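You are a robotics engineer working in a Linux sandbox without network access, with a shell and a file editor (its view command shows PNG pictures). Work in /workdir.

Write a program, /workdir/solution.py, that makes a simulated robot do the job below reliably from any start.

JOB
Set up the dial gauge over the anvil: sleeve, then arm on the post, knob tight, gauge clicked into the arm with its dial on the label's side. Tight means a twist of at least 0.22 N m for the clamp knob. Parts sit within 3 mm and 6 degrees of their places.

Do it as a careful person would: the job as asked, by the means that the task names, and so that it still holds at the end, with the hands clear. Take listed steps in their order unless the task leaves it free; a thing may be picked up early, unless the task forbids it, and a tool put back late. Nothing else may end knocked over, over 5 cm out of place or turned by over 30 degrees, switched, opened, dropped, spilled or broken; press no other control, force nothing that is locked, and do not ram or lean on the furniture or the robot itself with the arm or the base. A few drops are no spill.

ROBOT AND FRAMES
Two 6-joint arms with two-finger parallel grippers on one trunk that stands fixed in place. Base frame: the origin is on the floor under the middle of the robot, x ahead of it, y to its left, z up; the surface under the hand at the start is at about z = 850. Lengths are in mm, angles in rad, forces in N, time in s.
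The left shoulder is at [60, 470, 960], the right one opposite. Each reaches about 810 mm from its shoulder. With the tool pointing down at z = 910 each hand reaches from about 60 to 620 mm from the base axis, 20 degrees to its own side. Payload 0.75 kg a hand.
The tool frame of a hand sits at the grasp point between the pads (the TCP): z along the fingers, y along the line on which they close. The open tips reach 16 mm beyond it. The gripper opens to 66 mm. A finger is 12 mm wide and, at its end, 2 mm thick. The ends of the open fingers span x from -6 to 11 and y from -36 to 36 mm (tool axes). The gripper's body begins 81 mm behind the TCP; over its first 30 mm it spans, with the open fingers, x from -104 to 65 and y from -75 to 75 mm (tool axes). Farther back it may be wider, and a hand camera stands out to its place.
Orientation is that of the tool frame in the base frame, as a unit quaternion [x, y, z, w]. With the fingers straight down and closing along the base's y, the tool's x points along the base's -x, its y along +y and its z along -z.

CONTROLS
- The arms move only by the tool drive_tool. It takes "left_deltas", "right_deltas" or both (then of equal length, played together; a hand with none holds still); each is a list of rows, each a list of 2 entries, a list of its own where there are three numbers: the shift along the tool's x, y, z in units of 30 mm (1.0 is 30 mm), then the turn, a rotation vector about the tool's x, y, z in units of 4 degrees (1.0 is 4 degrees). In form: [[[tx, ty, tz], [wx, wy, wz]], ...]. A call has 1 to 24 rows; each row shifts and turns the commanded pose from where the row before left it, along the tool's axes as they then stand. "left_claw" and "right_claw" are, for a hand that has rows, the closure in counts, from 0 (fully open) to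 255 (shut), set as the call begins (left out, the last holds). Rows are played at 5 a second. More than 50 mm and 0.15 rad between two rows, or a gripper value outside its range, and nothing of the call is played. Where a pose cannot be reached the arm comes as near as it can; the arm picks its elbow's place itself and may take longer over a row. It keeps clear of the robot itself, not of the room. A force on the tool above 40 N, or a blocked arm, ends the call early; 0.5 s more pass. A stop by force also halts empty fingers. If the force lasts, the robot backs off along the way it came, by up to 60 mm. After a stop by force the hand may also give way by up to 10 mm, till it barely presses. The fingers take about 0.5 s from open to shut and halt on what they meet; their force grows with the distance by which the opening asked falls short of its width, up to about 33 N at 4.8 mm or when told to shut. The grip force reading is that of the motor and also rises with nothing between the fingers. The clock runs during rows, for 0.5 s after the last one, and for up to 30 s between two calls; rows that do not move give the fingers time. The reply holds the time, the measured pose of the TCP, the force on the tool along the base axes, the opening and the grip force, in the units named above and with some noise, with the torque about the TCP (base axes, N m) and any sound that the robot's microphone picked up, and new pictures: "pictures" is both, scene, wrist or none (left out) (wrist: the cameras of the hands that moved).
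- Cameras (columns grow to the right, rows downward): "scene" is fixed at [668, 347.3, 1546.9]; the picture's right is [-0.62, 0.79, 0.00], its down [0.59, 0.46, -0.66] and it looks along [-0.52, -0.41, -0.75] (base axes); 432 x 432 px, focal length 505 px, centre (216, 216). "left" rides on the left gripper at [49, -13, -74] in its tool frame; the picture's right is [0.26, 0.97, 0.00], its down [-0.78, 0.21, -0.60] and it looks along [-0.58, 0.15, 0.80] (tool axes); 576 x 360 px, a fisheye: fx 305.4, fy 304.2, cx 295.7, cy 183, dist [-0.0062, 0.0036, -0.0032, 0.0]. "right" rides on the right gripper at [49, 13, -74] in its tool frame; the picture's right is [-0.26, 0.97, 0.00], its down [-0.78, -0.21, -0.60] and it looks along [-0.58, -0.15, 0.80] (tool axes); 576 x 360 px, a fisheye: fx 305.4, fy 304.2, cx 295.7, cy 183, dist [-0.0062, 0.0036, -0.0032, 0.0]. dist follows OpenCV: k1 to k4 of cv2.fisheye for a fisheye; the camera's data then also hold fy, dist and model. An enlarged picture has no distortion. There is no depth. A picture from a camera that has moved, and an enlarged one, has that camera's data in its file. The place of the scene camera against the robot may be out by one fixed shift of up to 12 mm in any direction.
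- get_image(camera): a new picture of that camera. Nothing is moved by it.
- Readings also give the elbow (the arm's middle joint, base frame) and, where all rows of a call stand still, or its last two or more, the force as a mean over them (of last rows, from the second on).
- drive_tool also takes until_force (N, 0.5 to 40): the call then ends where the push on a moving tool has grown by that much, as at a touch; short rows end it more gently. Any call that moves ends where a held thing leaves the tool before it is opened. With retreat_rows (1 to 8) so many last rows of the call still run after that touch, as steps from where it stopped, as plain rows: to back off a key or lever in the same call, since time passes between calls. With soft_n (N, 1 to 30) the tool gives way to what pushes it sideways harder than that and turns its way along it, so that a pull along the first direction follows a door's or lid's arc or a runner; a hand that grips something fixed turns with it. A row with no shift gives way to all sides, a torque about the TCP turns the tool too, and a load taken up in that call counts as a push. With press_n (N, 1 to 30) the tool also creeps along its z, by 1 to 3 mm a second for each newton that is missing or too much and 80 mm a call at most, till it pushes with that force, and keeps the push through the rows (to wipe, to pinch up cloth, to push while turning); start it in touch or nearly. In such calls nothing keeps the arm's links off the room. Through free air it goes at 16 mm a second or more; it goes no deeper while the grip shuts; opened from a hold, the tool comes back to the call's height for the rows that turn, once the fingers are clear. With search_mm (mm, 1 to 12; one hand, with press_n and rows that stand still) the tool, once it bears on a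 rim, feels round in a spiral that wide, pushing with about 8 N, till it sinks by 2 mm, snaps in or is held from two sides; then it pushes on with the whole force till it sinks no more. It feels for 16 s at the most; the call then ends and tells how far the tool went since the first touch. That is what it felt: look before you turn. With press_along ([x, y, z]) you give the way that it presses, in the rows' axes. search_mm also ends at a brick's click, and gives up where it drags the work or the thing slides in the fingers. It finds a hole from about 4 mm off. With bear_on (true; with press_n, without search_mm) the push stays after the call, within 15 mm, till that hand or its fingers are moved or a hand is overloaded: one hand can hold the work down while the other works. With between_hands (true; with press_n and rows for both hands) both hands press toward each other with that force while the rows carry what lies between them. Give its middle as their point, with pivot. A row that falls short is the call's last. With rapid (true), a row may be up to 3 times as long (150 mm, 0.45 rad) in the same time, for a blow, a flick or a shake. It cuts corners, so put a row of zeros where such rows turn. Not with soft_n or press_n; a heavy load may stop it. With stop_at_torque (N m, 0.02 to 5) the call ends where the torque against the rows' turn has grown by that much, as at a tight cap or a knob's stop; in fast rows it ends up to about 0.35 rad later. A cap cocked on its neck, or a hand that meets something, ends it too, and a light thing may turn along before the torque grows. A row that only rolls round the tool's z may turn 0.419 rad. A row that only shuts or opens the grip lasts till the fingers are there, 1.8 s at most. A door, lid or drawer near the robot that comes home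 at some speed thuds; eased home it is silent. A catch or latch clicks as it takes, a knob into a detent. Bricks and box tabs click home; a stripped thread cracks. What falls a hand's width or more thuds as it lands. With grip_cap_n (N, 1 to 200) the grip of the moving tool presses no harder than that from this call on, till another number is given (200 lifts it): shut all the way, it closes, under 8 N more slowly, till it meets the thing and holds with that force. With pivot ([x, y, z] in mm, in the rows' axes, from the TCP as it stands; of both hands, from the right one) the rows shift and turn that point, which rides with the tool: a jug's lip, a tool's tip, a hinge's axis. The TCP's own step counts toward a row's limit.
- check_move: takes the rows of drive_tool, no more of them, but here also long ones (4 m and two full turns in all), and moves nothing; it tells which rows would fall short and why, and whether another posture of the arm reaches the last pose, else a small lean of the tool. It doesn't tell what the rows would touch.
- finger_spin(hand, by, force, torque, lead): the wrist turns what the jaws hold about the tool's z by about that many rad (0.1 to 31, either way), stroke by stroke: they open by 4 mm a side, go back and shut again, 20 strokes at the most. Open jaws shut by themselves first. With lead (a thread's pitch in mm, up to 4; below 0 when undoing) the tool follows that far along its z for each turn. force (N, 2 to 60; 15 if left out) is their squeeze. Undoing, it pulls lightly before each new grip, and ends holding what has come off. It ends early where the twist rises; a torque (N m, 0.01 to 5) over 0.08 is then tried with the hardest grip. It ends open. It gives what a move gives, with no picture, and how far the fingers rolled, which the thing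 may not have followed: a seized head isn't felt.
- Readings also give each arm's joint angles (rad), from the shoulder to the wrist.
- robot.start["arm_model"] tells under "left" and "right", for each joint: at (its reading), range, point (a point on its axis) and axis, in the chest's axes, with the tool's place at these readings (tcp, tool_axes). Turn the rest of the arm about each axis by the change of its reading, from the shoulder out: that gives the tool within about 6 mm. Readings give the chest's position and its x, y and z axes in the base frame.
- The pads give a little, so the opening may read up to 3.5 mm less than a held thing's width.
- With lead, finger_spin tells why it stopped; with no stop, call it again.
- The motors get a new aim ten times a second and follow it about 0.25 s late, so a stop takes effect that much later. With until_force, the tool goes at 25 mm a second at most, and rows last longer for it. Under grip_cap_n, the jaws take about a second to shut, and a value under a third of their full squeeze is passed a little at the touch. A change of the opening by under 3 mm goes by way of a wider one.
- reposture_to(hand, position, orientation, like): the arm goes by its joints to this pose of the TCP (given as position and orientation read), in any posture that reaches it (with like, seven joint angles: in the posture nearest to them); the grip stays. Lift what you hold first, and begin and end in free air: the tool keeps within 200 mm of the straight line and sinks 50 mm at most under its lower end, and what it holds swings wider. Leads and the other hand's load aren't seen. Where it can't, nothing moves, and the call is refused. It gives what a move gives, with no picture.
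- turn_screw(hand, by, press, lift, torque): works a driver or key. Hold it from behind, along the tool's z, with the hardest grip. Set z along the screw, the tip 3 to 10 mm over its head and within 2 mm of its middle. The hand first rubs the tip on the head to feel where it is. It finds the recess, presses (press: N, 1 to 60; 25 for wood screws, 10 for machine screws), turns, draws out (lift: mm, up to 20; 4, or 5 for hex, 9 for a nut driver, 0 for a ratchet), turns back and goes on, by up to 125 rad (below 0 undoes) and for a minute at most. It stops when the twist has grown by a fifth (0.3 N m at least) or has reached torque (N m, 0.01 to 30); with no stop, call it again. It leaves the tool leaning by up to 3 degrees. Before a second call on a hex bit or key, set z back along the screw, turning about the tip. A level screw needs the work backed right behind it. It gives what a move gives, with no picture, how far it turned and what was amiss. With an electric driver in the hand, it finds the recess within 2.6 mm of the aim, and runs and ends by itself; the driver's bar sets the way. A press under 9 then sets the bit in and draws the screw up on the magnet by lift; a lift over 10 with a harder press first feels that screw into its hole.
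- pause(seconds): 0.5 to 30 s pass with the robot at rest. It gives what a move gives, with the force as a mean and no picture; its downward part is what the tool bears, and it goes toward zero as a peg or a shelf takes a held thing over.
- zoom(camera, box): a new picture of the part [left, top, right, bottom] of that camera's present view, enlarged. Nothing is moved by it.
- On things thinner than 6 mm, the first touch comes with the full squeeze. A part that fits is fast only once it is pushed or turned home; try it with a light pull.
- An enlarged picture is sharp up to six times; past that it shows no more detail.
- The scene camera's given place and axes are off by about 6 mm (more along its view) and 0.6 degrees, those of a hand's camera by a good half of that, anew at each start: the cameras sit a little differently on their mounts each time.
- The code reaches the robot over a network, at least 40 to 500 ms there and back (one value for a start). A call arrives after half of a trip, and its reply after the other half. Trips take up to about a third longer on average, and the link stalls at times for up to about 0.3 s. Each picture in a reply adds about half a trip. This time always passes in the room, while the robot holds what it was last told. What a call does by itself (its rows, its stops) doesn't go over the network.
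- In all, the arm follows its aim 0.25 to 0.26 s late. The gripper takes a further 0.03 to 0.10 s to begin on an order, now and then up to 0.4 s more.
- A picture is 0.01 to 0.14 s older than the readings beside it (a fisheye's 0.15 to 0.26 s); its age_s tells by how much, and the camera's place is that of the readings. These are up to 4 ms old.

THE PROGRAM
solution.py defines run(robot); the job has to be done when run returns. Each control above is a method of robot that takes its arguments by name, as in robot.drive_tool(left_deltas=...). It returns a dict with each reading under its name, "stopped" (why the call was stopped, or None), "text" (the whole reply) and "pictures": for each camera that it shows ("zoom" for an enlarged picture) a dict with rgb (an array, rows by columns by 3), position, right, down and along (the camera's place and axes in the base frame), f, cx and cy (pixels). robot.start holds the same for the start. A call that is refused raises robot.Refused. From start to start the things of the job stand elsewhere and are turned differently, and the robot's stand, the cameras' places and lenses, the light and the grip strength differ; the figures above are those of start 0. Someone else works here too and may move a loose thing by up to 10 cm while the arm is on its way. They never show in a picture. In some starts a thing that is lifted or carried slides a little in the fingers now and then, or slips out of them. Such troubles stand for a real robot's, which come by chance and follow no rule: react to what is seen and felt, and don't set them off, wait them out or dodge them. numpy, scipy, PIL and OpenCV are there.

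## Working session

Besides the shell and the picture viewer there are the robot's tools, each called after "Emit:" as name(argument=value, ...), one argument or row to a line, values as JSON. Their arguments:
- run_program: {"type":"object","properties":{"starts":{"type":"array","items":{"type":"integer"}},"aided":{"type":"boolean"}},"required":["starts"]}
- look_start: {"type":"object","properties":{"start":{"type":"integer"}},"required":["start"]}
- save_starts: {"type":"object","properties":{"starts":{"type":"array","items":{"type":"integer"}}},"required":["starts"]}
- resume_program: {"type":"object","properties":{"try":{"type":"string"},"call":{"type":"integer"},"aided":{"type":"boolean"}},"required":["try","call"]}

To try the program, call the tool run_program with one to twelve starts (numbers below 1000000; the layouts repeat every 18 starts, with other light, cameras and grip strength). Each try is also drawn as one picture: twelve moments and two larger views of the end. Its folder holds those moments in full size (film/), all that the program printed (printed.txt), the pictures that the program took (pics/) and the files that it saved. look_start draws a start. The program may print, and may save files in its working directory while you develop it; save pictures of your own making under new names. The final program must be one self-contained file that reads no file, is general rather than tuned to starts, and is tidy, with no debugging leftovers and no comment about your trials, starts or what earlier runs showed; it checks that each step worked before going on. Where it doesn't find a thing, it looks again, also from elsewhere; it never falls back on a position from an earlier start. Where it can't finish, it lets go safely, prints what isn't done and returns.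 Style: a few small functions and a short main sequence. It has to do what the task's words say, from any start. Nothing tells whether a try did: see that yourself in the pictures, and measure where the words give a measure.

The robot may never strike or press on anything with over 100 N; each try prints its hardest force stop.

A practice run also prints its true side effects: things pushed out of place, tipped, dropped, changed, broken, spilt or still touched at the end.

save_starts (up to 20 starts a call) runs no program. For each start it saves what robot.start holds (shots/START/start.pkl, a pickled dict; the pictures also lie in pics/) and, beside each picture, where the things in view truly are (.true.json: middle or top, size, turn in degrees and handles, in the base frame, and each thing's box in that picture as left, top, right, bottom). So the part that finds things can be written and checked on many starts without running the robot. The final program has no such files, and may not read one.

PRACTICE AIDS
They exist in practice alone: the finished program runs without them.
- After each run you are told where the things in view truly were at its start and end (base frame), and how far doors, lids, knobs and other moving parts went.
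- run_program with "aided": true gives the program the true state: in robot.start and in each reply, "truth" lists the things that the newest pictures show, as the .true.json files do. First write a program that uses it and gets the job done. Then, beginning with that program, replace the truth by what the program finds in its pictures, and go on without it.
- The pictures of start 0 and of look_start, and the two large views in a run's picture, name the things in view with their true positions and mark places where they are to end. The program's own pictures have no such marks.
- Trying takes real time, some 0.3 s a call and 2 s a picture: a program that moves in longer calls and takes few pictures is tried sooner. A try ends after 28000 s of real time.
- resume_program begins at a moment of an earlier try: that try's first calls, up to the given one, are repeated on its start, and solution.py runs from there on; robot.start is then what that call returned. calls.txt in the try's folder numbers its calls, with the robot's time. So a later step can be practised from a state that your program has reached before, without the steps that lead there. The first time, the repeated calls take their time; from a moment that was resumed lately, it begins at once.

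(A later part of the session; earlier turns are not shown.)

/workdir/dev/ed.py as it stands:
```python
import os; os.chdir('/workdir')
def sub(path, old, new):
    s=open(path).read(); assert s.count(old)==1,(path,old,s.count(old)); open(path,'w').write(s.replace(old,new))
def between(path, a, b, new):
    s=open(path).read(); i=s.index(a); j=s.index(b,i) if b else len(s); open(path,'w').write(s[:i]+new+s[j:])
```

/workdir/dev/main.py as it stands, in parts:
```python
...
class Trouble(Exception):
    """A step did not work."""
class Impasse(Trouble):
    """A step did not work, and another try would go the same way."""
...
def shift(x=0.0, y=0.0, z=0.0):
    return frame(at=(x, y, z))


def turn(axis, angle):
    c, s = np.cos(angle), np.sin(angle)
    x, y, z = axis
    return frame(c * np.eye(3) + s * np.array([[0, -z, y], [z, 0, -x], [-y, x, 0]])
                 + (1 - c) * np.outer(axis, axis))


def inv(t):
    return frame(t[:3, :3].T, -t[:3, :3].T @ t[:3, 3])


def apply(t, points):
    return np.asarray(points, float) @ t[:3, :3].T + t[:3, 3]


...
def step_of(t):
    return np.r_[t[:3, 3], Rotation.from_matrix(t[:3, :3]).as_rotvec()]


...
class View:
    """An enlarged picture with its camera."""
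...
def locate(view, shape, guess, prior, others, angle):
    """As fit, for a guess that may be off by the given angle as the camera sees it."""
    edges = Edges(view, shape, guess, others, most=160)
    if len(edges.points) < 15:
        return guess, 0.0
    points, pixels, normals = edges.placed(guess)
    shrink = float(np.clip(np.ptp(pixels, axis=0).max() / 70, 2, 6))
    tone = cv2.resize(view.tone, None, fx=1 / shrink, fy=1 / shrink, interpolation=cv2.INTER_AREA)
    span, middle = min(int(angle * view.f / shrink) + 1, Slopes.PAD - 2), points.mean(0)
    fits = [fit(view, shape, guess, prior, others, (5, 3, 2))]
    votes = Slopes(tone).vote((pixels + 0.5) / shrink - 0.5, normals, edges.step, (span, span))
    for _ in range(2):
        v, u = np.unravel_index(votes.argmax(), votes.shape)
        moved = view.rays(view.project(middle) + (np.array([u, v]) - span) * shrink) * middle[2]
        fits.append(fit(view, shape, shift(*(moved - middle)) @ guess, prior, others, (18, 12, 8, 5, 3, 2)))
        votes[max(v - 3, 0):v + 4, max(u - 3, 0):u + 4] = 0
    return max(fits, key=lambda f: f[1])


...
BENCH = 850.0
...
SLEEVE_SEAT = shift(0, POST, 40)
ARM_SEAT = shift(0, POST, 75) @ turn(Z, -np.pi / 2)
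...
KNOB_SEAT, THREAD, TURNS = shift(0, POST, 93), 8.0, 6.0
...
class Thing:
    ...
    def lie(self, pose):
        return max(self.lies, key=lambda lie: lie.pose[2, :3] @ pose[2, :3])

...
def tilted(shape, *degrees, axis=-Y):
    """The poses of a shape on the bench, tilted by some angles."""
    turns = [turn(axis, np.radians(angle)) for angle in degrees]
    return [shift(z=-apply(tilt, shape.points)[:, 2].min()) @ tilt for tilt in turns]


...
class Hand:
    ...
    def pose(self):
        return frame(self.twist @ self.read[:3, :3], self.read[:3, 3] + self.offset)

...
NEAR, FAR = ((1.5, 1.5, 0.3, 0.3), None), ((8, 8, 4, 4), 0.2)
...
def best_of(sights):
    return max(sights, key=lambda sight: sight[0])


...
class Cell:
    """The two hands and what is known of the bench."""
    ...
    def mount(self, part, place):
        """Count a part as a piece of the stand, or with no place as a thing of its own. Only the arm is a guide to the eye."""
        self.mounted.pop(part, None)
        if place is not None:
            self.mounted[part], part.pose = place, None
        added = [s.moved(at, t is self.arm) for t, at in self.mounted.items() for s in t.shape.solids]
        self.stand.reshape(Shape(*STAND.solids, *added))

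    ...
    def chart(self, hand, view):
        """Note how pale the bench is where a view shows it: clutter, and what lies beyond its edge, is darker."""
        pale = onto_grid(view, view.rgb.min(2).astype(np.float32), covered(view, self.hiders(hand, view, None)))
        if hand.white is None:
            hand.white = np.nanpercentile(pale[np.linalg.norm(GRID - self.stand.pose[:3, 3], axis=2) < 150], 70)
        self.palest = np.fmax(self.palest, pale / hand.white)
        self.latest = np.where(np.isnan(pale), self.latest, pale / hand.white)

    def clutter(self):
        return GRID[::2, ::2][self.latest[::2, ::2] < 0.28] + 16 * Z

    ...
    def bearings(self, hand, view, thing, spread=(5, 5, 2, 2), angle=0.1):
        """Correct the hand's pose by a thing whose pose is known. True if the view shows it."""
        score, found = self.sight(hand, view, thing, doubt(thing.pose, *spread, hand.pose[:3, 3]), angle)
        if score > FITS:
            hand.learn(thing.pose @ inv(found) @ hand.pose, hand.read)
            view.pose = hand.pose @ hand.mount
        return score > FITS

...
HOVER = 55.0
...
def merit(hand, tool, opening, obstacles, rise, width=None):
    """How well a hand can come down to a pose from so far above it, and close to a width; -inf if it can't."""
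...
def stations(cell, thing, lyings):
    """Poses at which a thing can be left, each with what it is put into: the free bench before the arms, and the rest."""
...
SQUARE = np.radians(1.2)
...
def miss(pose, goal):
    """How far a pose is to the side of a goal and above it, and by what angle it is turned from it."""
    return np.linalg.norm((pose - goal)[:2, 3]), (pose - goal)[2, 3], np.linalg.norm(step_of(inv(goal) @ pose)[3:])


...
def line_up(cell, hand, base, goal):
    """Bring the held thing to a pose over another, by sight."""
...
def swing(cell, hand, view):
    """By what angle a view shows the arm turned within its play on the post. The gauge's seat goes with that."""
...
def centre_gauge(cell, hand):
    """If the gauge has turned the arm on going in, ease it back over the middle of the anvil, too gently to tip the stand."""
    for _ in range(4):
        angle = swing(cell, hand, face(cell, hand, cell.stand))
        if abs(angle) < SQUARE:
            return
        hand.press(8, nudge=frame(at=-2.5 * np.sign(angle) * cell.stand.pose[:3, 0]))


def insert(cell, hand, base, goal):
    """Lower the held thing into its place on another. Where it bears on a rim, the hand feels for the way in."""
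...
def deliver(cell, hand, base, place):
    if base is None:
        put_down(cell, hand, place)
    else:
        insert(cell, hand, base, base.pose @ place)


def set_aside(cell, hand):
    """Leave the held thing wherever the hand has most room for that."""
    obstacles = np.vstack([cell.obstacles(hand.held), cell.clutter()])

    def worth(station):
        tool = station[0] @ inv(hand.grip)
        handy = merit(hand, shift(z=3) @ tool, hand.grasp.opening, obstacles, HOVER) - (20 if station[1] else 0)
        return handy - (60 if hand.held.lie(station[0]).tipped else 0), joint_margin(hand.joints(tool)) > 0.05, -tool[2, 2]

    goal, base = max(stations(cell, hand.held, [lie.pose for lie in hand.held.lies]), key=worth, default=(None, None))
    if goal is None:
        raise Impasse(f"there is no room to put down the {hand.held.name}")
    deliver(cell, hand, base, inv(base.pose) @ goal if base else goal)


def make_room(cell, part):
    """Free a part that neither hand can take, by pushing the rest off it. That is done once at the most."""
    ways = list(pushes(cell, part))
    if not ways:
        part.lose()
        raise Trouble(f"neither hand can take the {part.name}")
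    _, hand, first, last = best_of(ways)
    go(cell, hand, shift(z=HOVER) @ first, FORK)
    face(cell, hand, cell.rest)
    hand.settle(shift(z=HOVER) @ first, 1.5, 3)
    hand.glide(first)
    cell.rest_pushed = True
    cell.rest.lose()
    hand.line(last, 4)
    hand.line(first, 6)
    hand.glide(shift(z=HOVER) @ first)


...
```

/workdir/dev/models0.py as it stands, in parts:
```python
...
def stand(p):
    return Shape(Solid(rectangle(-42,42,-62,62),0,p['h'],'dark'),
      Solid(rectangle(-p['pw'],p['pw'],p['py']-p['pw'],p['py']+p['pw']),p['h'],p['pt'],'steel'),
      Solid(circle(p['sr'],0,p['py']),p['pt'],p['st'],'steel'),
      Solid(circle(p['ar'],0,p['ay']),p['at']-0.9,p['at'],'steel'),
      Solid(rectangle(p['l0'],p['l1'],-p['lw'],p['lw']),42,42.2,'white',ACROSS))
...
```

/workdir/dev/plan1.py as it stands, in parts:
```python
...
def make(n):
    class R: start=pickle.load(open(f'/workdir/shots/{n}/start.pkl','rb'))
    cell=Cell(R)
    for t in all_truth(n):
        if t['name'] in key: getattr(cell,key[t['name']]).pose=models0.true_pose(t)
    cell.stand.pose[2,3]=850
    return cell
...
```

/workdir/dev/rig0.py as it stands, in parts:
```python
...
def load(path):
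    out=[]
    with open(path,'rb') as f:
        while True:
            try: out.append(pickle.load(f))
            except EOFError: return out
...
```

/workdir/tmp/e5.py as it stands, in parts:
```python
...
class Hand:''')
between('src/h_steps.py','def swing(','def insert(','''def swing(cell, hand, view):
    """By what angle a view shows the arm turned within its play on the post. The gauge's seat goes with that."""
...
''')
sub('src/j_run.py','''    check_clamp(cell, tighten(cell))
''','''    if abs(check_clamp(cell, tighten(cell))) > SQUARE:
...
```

Emit:
run_program(
  starts=[102,103,104,105,106,107],
)

```text
start 102: the program ran to its end; ended at 1121 s after 581 calls; force stops 0; side effects: none; picture: runs/041_start102/film.png
truly, at the start (base frame, mm): height sleeve middle [280.0, 14.0, 867.0], turned 97.0 degrees; gauge arm middle [413.0, 104.0, 859.0], turned -55.0 degrees; clamp knob middle [286.0, -152.0, 863.0], turned -132.0 degrees; dial gauge middle [441.0, -178.0, 860.0], turned -24.0 degrees; gauge rest middle [390.0, -170.0, 876.0], turned -90.0 degrees; gauge stand middle [405.0, -35.0, 902.0], turned -90.0 degrees; parts scale tare button middle [514.0, 95.0, 869.0], slid to -0.0 (shut 0.0, open 2.0); ink pad middle [600.0, -150.0, 858.0], turned -90.0 degrees; lot card middle [535.0, -15.0, 851.0], turned -86.0 degrees; parts scale middle [600.0, 150.0, 859.0], turned -90.0 degrees; gap gauge middle [550.0, 298.0, 882.0], turned -82.0 degrees
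truly, at the end (base frame, mm): height sleeve middle [402.0, 13.0, 908.0], turned -125.0 degrees; gauge arm middle [407.0, -20.0, 934.0], turned -82.0 degrees; clamp knob middle [402.0, 13.0, 956.0], turned -146.0 degrees; dial gauge middle [411.0, -59.0, 953.0], turned -84.0 degrees; gauge rest middle [389.0, -170.0, 876.0], turned -90.0 degrees; gauge block middle [520.0, 370.0, 884.0], turned -90.0 degrees; gauge block middle [547.0, 370.0, 884.0], turned -87.0 degrees; gap gauge middle [550.0, 298.0, 882.0], turned -82.0 degrees; granite surface plate middle [550.0, 330.0, 865.0], turned -90.0 degrees; gauge block middle [574.0, 370.0, 884.0], turned -84.0 degrees
truly, parts that move: parts scale tare button slides from 0 (shut) to 2 (open) mm: -0 at the start, -0 to -0 on the way, -0 at the end
Done: sleeve on the post.
Trying again: something is in the way of the arm.
Done: arm on the post.
Trying again: the knob is not where it was.
Done: knob on its stud.
Done: knob tight.
Done: gauge clicked into the arm.

start 103: the program ran to its end; ended at 1132 s after 622 calls; force stops 0; side effects: none; picture: runs/041_start103/film.png
truly, at the start (base frame, mm): height sleeve middle [342.0, -127.0, 867.0], turned 42.0 degrees; gauge arm middle [400.0, 247.0, 859.0], turned -129.0 degrees; clamp knob middle [393.0, 131.0, 863.0], turned 169.0 degrees; dial gauge middle [334.0, 6.0, 860.0], turned -153.0 degrees; gauge stand middle [455.0, -35.0, 902.0], turned -90.0 degrees; gauge rest middle [440.0, -170.0, 876.0], turned -90.0 degrees; parts scale tare button middle [564.0, 95.0, 869.0], slid to -0.0 (shut 0.0, open 2.0); lot card middle [585.0, -15.0, 851.0], turned -86.0 degrees; ink pad middle [650.0, -150.0, 858.0], turned -90.0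 degrees; gap gauge middle [600.0, 298.0, 882.0], turned -82.0 degrees; gauge block middle [570.0, 370.0, 884.0], turned -90.0 degrees
truly, at the end (base frame, mm): height sleeve middle [467.0, 22.0, 907.0], turned 120.0 degrees; gauge arm middle [475.0, -10.0, 934.0], turned -75.0 degrees; clamp knob middle [466.0, 22.0, 956.0], turned 27.0 degrees; dial gauge middle [484.0, -48.0, 953.0], turned -75.0 degrees; gauge rest middle [440.0, -170.0, 876.0], turned -90.0 degrees; gauge block middle [570.0, 370.0, 884.0], turned -90.0 degrees; gauge block middle [597.0, 370.0, 884.0], turned -87.0 degrees; gap gauge middle [600.0, 298.0, 882.0], turned -82.0 degrees; granite surface plate middle [600.0, 330.0, 865.0], turned -90.0 degrees; gauge block middle [624.0, 370.0, 884.0], turned -84.0 degrees
truly, parts that move: parts scale tare button slides from 0 (shut) to 2 (open) mm: -0 at the start, -0 to -0 on the way, -0 at the end
Trying again: the sleeve slipped out of the right hand.
Done: sleeve on the post.
Done: arm on the post.
Done: knob on its stud.
Done: knob tight.
Done: gauge clicked into the arm.

start 104: the program ran to its end; ended at 960 s after 558 calls; force stops 0; side effects: none; picture: runs/041_start104/film.png
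truly, at the start (base frame, mm): height sleeve middle [281.0, -139.0, 867.0], turned -2.0 degrees; gauge arm middle [274.0, -48.0, 859.0], turned -176.0 degrees; clamp knob middle [354.0, 111.0, 863.0], turned 106.0 degrees; dial gauge middle [513.0, -107.0, 860.0], turned -45.0 degrees; gauge rest middle [353.0, -175.0, 876.0], turned -84.0 degrees; gauge stand middle [405.0, -35.0, 902.0], turned -90.0 degrees; parts scale tare button middle [514.0, 95.0, 869.0], slid to -0.0 (shut 0.0, open 2.0); lot card middle [535.0, -15.0, 851.0], turned -86.0 degrees; ink pad middle [611.0, -148.0, 858.0], turned -87.0 degrees; parts scale middle [600.0, 150.0, 859.0], turned -90.0 degrees; gap gauge middle [550.0, 298.0, 882.0], turned -82.0 degrees; gauge block middle [520.0, 370.0, 884.0], turned -90.0 degrees; granite surface plate middle [550.0, 330.0, 865.0], turned -90.0 degrees; gauge block middle [547.0, 370.0, 884.0], turned -87.0 degrees
truly, at the end (base frame, mm): height sleeve middle [406.0, 9.0, 907.0], turned 66.0 degrees; gauge arm middle [408.0, -25.0, 934.0], turned -86.0 degrees; clamp knob middle [406.0, 8.0, 956.0], turned -169.0 degrees; dial gauge middle [410.0, -64.0, 953.0], turned -85.0 degrees; gauge rest middle [353.0, -176.0, 876.0], turned -84.0 degrees; gauge block middle [547.0, 370.0, 884.0], turned -87.0 degrees; gap gauge middle [550.0, 298.0, 882.0], turned -82.0 degrees; granite surface plate middle [550.0, 330.0, 865.0], turned -90.0 degrees; gauge block middle [574.0, 370.0, 884.0], turned -84.0 degrees; gauge stand middle [409.0, -30.0, 902.0], turned -86.0 degrees
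truly, parts that move: parts scale tare button slides from 0 (shut) to 2 (open) mm: -0 at the start, -0 to -0 on the way, -0 at the end
Done: sleeve on the post.
Done: arm on the post.
Done: knob on its stud.
Trying again: the stand is not seen under the hand.
Done: knob tight.
Done: gauge clicked into the arm.

start 105: the program ran to its end; ended at 867 s after 445 calls; force stops 0; side effects: none; picture: runs/041_start105/film.png
truly, at the start (base frame, mm): height sleeve middle [371.0, 63.0, 867.0], turned -141.0 degrees; gauge arm middle [348.0, 270.0, 859.0], turned -124.0 degrees; clamp knob middle [453.0, 228.0, 863.0], turned 146.0 degrees; dial gauge middle [352.0, -59.0, 860.0], turned 58.0 degrees; gauge rest middle [440.0, -20.0, 876.0], turned -90.0 degrees; gauge stand middle [455.0, 115.0, 902.0], turned -90.0 degrees; parts scale tare button middle [564.0, 245.0, 869.0], slid to -0.0 (shut 0.0, open 2.0); gap gauge middle [600.0, 448.0, 882.0], turned -82.0 degrees; gauge block middle [570.0, 520.0, 884.0], turned -90.0 degrees; granite surface plate middle [600.0, 480.0, 865.0], turned -90.0 degrees; gauge block middle [597.0, 520.0, 884.0], turned -87.0 degrees; lot card middle [585.0, 135.0, 851.0], turned -86.0 degrees; parts scale middle [650.0, 300.0, 859.0], turned -90.0 degrees; ink pad middle [650.0, 0.0, 858.0], turned -90.0 degrees; gauge block middle [624.0, 520.0, 884.0], turned -84.0 degrees
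truly, at the end (base frame, mm): height sleeve middle [455.0, 152.0, 908.0], turned 136.0 degrees; gauge arm middle [454.0, 119.0, 934.0], turned -93.0 degrees; clamp knob middle [455.0, 153.0, 956.0], turned -55.0 degrees; dial gauge middle [451.0, 81.0, 953.0], turned -91.0 degrees; gauge block middle [570.0, 520.0, 884.0], turned -90.0 degrees; gauge stand middle [455.0, 115.0, 902.0], turned -90.0 degrees; parts scale tare button middle [564.0, 245.0, 869.0], slid to -0.0 (shut 0.0, open 2.0); gap gauge middle [600.0, 448.0, 882.0], turned -82.0 degrees; gauge block middle [597.0, 520.0, 884.0], turned -87.0 degrees; granite surface plate middle [600.0, 480.0, 865.0], turned -90.0 degrees; gauge block middle [624.0, 520.0, 884.0], turned -84.0 degrees
truly, parts that move: parts scale tare button slides from 0 (shut) to 2 (open) mm: -0 at the start, -0 to -0 on the way, -0 at the end
Done: sleeve on the post.
Trying again: the arm slipped out of the left hand.
Trying again: the arm slipped out of the left hand.
Trying again: the arm is not where it was.
Done: arm on the post.
Done: knob on its stud.
Done: knob tight.
Done: gauge clicked into the arm.

start 106: the program ran to its end; ended at 568 s after 210 calls; force stops 9, the hardest at 42 N; side effects: gauge arm is still touched; picture: runs/041_start106/film.png
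truly, at the start (base frame, mm): height sleeve middle [304.0, -161.0, 867.0], turned 75.0 degrees; gauge arm middle [349.0, 173.0, 859.0], turned 95.0 degrees; clamp knob middle [249.0, -76.0, 863.0], turned 127.0 degrees; dial gauge middle [417.0, -231.0, 913.0], turned -55.0 degrees; gauge rest middle [417.0, -230.0, 876.0], turned -55.0 degrees; gauge stand middle [405.0, -85.0, 902.0], turned -90.0 degrees; parts scale tare button middle [514.0, 45.0, 869.0], slid to -0.0 (shut 0.0, open 2.0); ink pad middle [600.0, -200.0, 858.0], turned -90.0 degrees; lot card middle [535.0, -65.0, 851.0], turned -86.0 degrees; gap gauge middle [550.0, 248.0, 882.0], turned -82.0 degrees; parts scale middle [600.0, 100.0, 859.0], turned -90.0 degrees; granite surface plate middle [550.0, 280.0, 865.0], turned -90.0 degrees; gauge block middle [547.0, 320.0, 884.0], turned -87.0 degrees; gauge block middle [574.0, 320.0, 884.0], turned -84.0 degrees
truly, at the end (base frame, mm): height sleeve middle [412.0, -46.0, 907.0], turned -147.0 degrees; gauge arm middle [254.0, 8.0, 904.0], turned -124.0 degrees; clamp knob middle [249.0, -76.0, 863.0], turned 127.0 degrees; dial gauge middle [417.0, -231.0, 913.0], turned -55.0 degrees; gauge stand middle [409.0, -84.0, 902.0], turned -93.0 degrees; parts scale tare button middle [514.0, 45.0, 869.0], slid to -0.0 (shut 0.0, open 2.0); lot card middle [535.0, -65.0, 851.0], turned -86.0 degrees; gauge rest middle [417.0, -230.0, 876.0], turned -55.0 degrees; parts scale middle [600.0, 100.0, 859.0], turned -90.0 degrees; gap gauge middle [550.0, 248.0, 882.0], turned -82.0 degrees; granite surface plate middle [550.0, 280.0, 865.0], turned -90.0 degrees; gauge block middle [547.0, 320.0, 884.0], turned -87.0 degrees; ink pad middle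 [600.0, -200.0, 858.0], turned -90.0 degrees; gauge block middle [574.0, 320.0, 884.0], turned -84.0 degrees; short shim middle [645.0, 264.0, 851.0], turned -93.0 degrees; sponge middle [700.0, -70.0, 866.0]
truly, parts that move: parts scale tare button slides from 0 (shut) to 2 (open) mm: -0 at the start, -0 to -0 on the way, -0 at the end
Done: sleeve on the post.
Trying again: the left hand was stopped: stopped in row 2 (left hand): the force on the tool passed its limit at 40 N (the readings are from after the stop); the commanded pose is now the measured one.
Trying again: the left hand was stopped: stopped in row 9 (left hand): the force on the tool passed its limit at 40 N (the readings are from after the stop); the commanded pose is now the measured one.
Trying again: the left hand was stopped: stopped in row 9 (left hand): the force on the tool passed its limit at 40 N (the readings are from after the stop); the commanded pose is now the measured one.
Trying again: the left hand was stopped: stopped in row 9 (left hand): the force on the tool passed its limit at 40 N (the readings are from after the stop); the commanded pose is now the measured one.
Trying again: the left hand was stopped: stopped in row 9 (left hand): the force on the tool passed its limit at 41 N (the readings are from after the stop); the commanded pose is now the measured one.
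Trying again: the left hand was stopped: stopped in row 9 (left hand): the force on the tool passed its limit at 40 N (the readings are from after the stop); the commanded pose is now the measured one.
Trying again: the left hand was stopped: stopped in row 9 (left hand): the force on the tool passed its limit at 42 N (the readings are from after the stop); the commanded pose is now the measured one.
Trying again: the left hand was stopped: stopped in row 9 (left hand): the force on the tool passed its limit at 41 N (the readings are from after the stop); the commanded pose is now the measured one.
Giving up, too many mishaps. Not done: arm on the post, knob on its stud, knob tight, gauge clicked into the arm.
The left hand stays where it is: the left hand was stopped: stopped in row 9 (left hand): the force on the tool passed its limit at 42 N (the readings are from after the stop); the commanded pose is now the measured one.

start 107: the program ran to its end; ended at 1061 s after 577 calls; force stops 0; side effects: none; picture: runs/041_start107/film.png
truly, at the start (base frame, mm): height sleeve middle [478.0, 66.0, 867.0], turned -24.0 degrees; gauge arm middle [379.0, 95.0, 859.0], turned 3.0 degrees; clamp knob middle [318.0, -33.0, 863.0], turned -24.0 degrees; dial gauge middle [288.0, -216.0, 860.0], turned -86.0 degrees; gauge rest middle [440.0, -220.0, 876.0], turned -90.0 degrees; gauge stand middle [455.0, -85.0, 902.0], turned -90.0 degrees; parts scale tare button middle [564.0, 45.0, 869.0], slid to -0.0 (shut 0.0, open 2.0); gap gauge middle [600.0, 248.0, 882.0], turned -82.0 degrees; gauge block middle [570.0, 320.0, 884.0], turned -90.0 degrees; lot card middle [585.0, -65.0, 851.0], turned -86.0 degrees; granite surface plate middle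 [600.0, 280.0, 865.0], turned -90.0 degrees; ink pad middle [650.0, -200.0, 858.0], turned -90.0 degrees; gauge block middle [597.0, 320.0, 884.0], turned -87.0 degrees; parts scale middle [650.0, 100.0, 859.0], turned -90.0 degrees
truly, at the end (base frame, mm): height sleeve middle [453.0, -47.0, 907.0], turned -91.0 degrees; gauge arm middle [454.0, -80.0, 934.0], turned -88.0 degrees; clamp knob middle [453.0, -47.0, 956.0], turned -80.0 degrees; dial gauge middle [455.0, -118.0, 954.0], turned -88.0 degrees; gauge rest middle [440.0, -220.0, 876.0], turned -90.0 degrees; gauge block middle [570.0, 320.0, 884.0], turned -90.0 degrees; gauge block middle [597.0, 320.0, 884.0], turned -87.0 degrees; gauge stand middle [455.0, -85.0, 902.0], turned -87.0 degrees; gap gauge middle [600.0, 248.0, 882.0], turned -82.0 degrees; granite surface plate middle [600.0, 280.0, 865.0], turned -90.0 degrees; gauge block middle [624.0, 320.0, 884.0], turned -84.0 degrees
truly, parts that move: parts scale tare button slides from 0 (shut) to 2 (open) mm: -0 at the start, -0 to -0 on the way, -0 at the end
Done: sleeve on the post.
Trying again: the arm slipped out of the left hand.
Done: arm on the post.
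Done: knob on its stud.
Done: knob tight.
Done: gauge clicked into the arm.
```

```bash
cd /workdir; cat runs/041_start106/calls.txt | sed -n '60,135p' | tr '\n' ';' | sed 's/ s drive_tool//g'; echo; ls runs/041_start106/pics | grep png | tr '\n' ' '; python3 - <<'E'
import glob,json,cv2,numpy as np
for n,sel in ((106,slice(-20,None)),(105,slice(-20,None))):
    fs=sorted(glob.glob(f'runs/041_start{n}/pics/*_zoom.png'))[sel]; ims=[]
    for f in fs:
        m=cv2.resize(cv2.imread(f),(320,320),interpolation=cv2.INTER_AREA); p=json.load(open(f[:-3]+'json'))
        cv2.putText(m,f.split('/')[-1][:3]+' '+str([int(x) for x in p['position']]),(4,18),0,.6,(0,255,255),2); ims.append(m)
    ims+=[ims[0]*0]*(-len(ims)%5)
    cv2.imwrite(f'tmp/p{n}.png',np.vstack([np.hstack(ims[i:i+5]) for i in range(0,len(ims),5)]))
E
```

```text
60 229.2 s zoom;61 231.7;62 233.4;63 235.2;64 235.3 s zoom;65 237.5;66 239.0;67 241.0;68 242.9;69 243.0 s zoom;70 248.7;71 249.9;72 250.8;73 250.9 s zoom;74 253.8;75 255.6;76 257.3;77 257.4 s zoom;78 259.1;79 260.8;80 260.9 s zoom;81 266.6;82 266.6 s zoom;83 268.2;84 269.7;85 271.7;86 273.3;87 274.2;88 274.3 s zoom;89 295.6;90 297.3;91 298.3;92 301.9;93 303.6;94 303.6 s zoom;95 305.8;96 307.6;97 309.3;98 311.1;99 311.2 s zoom;100 313.4;101 315.2;102 316.7;103 318.3;104 320.2;105 320.3 s zoom;106 326.1;107 328.9;108 329.8;109 329.9 s zoom;110 332.7;111 334.5;112 334.5 s zoom;113 336.2;114 338.0;115 339.7;116 341.5;117 343.2;118 343.3 s zoom;119 346.8;120 359.7;121 377.0;122 377.1 s zoom;123 379.3;124 380.8;125 381.8;126 381.8 s zoom;127 383.6;128 385.3;129 387.1;130 388.8;131 390.6;132 392.3;133 392.4 s zoom;134 395.9;135 401.2;
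000_left.png 000_right.png 000_scene.png 006_zoom.png 009_zoom.png 013_zoom.png 017_zoom.png 021_zoom.png 025_zoom.png 031_zoom.png 038_zoom.png 042_zoom.png 048_zoom.png 054_zoom.png 058_zoom.png 062_zoom.png 066_zoom.png 070_zoom.png 076_zoom.png 081_zoom.png 086_zoom.png 091_zoom.png 095_zoom.png 098_zoom.png 101_zoom.png 107_zoom.png 114_zoom.png 119_zoom.png 126_zoom.png 131_zoom.png 134_zoom.png 140_zoom.png 146_zoom.png 150_zoom.png 157_zoom.png 162_zoom.png 165_zoom.png 171_zoom.png 174_zoom.png 180_zoom.png 185_zoom.png 187_zoom.png 196_zoom.png 203_zoom.png 210_zoom.png 216_zoom.png 222_zoom.png 229_zoom.png 235_zoom.png 239_zoom.png 
```

View /workdir/runs/041_start106/film.png

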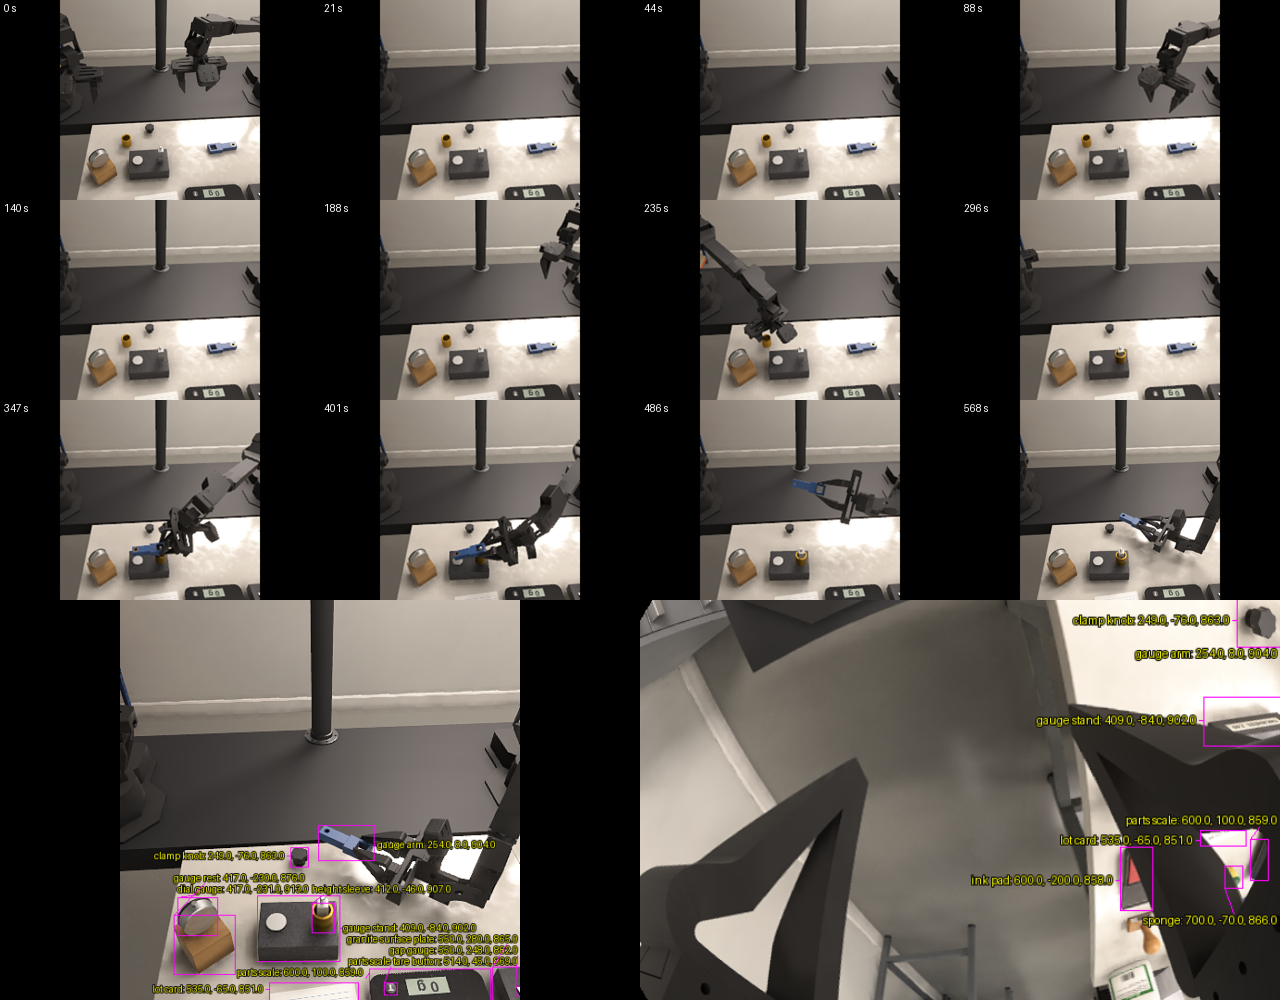

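View /workdir/tmp/p106.png

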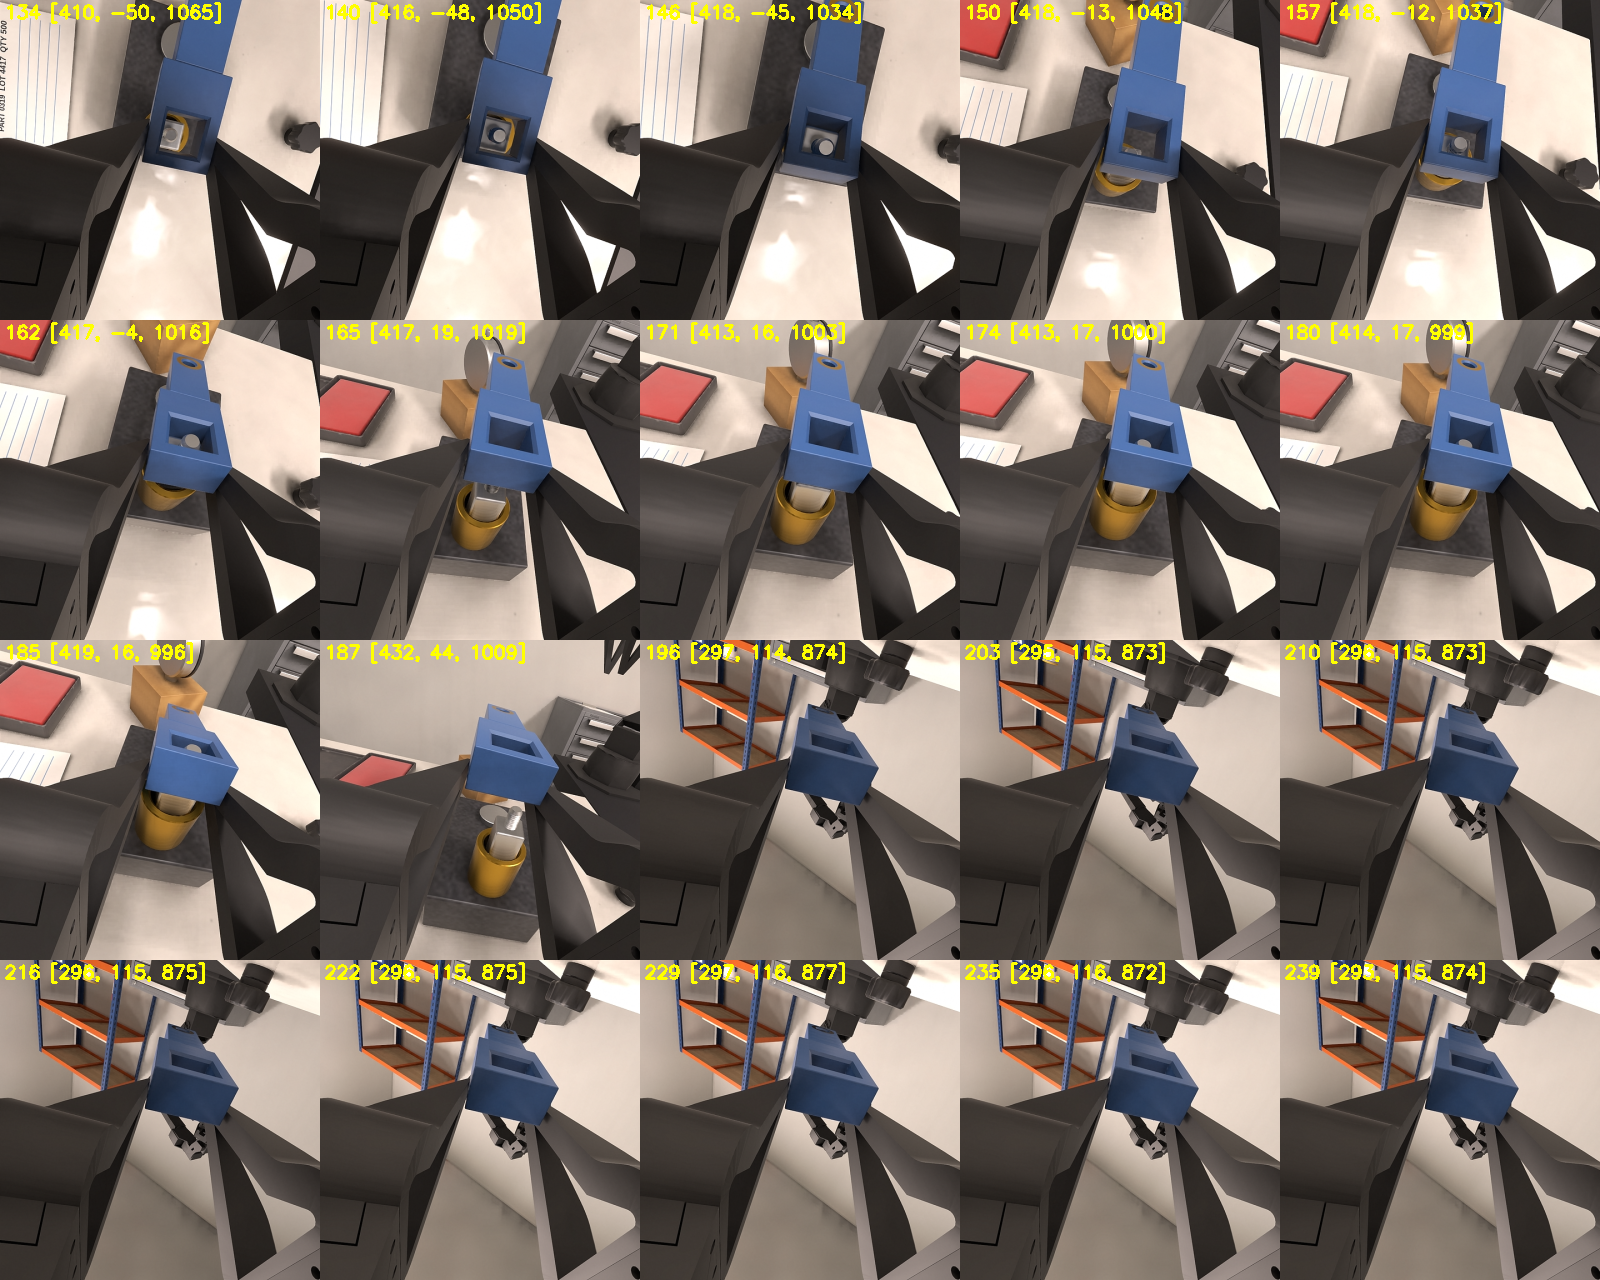

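View /workdir/tmp/p105.png

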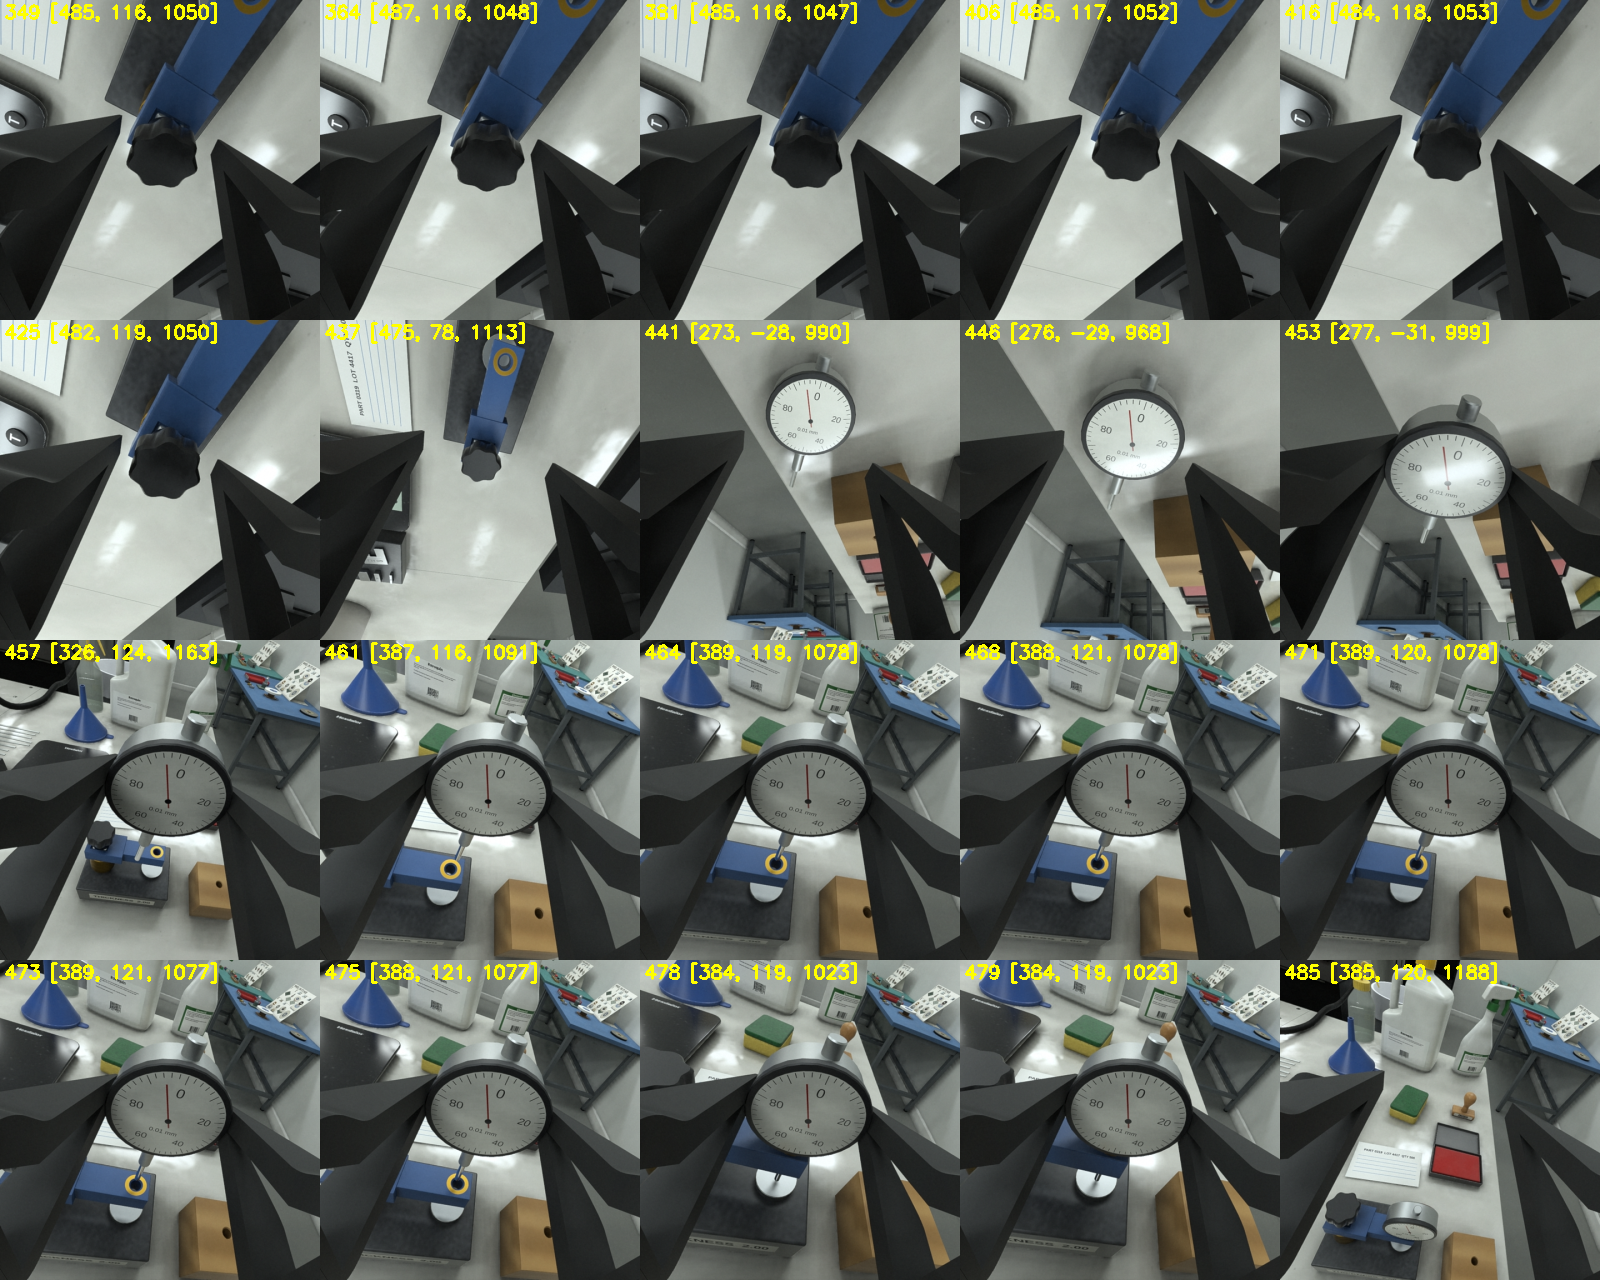

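```bash
cd /workdir; export OMP_NUM_THREADS=1 OPENBLAS_NUM_THREADS=1; python3 - <<'E'
import sys; sys.path.insert(0,'dev')
from ed import *
between('src/h_steps.py','def set_aside','def make_room','''def set_aside(cell, hand):
    """Leave the held thing wherever the hand has most room for that. One that has swung in the fingers is set down tilted."""
    thing, obstacles = hand.held, np.vstack([cell.obstacles(hand.held), cell.clutter()])

    def worth(station):
        handy = merit(hand, shift(z=3) @ station[0] @ inv(hand.grip), hand.grasp.opening, obstacles, HOVER)
        return handy - (20 if station[1] else 0) - (60 if thing.lie(station[0]).tipped else 0)

    for angles in ([0], [-0.4, 0.4], [-0.8, 0.8], [-1.2, 1.2]):
        poses = [lie.pose @ turn(hand.grip[1, :3], angle) for lie in thing.lies for angle in angles]
        poses = [shift(z=-apply(pose, thing.shape.points)[:, 2].min()) @ pose if any(angles) else pose for pose in poses]
        best, goal, base = best_of([(-np.inf, None, None)] + [(worth(station), *station) for station in stations(cell, thing, poses)])
        if best > -np.inf:
            return deliver(cell, hand, base, inv(base.pose) @ goal if base else goal)
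    raise Impasse(f"there is no room to put down the {thing.name}")


''')
sub('src/h_steps.py','''    for _ in range(4):
        line_up(cell''','''    grip = hand.grip
    for _ in range(4):
        if miss(hand.grip, grip)[2] > 0.4:
            raise Trouble(f"the {thing.name} has swung in the fingers")
        line_up(cell''')
E
sh build.sh; cat > dev/t105.py <<'E'
import sys,json,pickle; sys.path.insert(0,'/workdir/dev')
from main import *
import main as M
from PIL import Image
class R: start=pickle.load(open('/workdir/shots/15/start.pkl','rb'))
def view(k):
    f=f'/workdir/runs/041_start105/pics/{k}_zoom.png'; p=json.load(open(f[:-3]+'json')); p['rgb']=np.array(Image.open(f).convert('RGB')); return View(p)
for k in ('437','457','461','485'):
    c=Cell(R); h=c.hands[0]; v=view(k); h.read=v.pose@inv(h.given_mount); c.stand.pose=shift(455,115,BENCH)
    c.mount(c.sleeve,SLEEVE_SEAT); c.mount(c.arm,ARM_SEAT); c.mount(c.knob,KNOB_SEAT)
    if k in('457','461'): h.width=55
    ok=c.bearings(h,v,c.stand,*FAR); s0=Cell.sight; log=[]
    def s(self,hand,vw,t,*a):
        r=s0(self,hand,vw,t,*a); log.append((t.name,round(r[0],2),(step_of(inv(t.pose)@r[1])*[1,1,1,57,57,57]).round(1).tolist())); return r
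    Cell.sight=s
    print(k,ok,[round(np.degrees(swing(c,h,v)),1) for _ in range(3)],log[:2]); Cell.sight=s0
E
timeout 25 python3 dev/t105.py
```

```text
437 True [np.float64(-1.2), np.float64(-1.1), np.float64(-1.1)] [('stand', np.float64(0.98), [-0.5, 0.2, -0.3, 0.4, 0.8, 0.1]), ('arm', np.float64(0.8), [-0.4, 0.5, 0.7, 0.0, 0.0, -1.1])]
457 True [np.float64(-0.9), np.float64(-0.9), np.float64(-0.9)] [('stand', np.float64(0.93), [-0.1, -0.1, 0.3, -0.0, -0.0, 0.3]), ('arm', np.float64(0.8), [-0.2, 0.8, -0.1, -0.2, 0.0, -0.9])]
461 True [np.float64(-0.8), np.float64(-0.8), np.float64(-1.0)] [('stand', np.float64(0.85), [2.2, -0.7, -3.2, -0.1, -0.7, 0.1]), ('arm', np.float64(0.73), [-0.6, -0.5, 3.3, -0.3, -0.1, -0.8])]
485 False [np.float64(0.0), np.float64(0.0), np.float64(0.0)] [('stand', np.float64(0.11), [-0.1, 1.2, 0.5, 0.3, 0.1, -2.1]), ('arm', np.float64(0.06), [-7.3, 2.1, 0.1, 0.0, -0.0, 0.5])]
```

```bash
cd /workdir; export OMP_NUM_THREADS=1 OPENBLAS_NUM_THREADS=1; python3 - <<'E'
import sys; sys.path.insert(0,'dev')
from ed import *
sub('src/j_run.py','''    for _ in range(2):
        if abs(dragged) > SQUARE:
''','''    for limit in (0.6 * SQUARE, SQUARE):
        if abs(dragged) > limit:
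''')
E
sh build.sh; cp dev/main.py solution.py; cp solution.py dev/final_042.py; cd dev; cat > t106.py <<'E'
from plan3 import *
import main as M
c=make(16); chart(c,16); h=c.hands[0]; h.held=c.arm; h.grasp=c.arm.grasps[0]
M.deliver=lambda c,h,b,p: print('tool z',(p@inv(h.grip))[:3,2].round(2),'low',apply(p,c.arm.shape.points)[:,2].min().round(1))
for a in (0,1.2):
    h.grip=turn(Y,a)@inv(h.grasp.tool); set_aside(c,h)
E
timeout 15 python3 t106.py
```

```text
tool z [ 0.0  0.0 -1.0] low 850.0
tool z [ 0.7  0.0 -0.7] low 850.0
```

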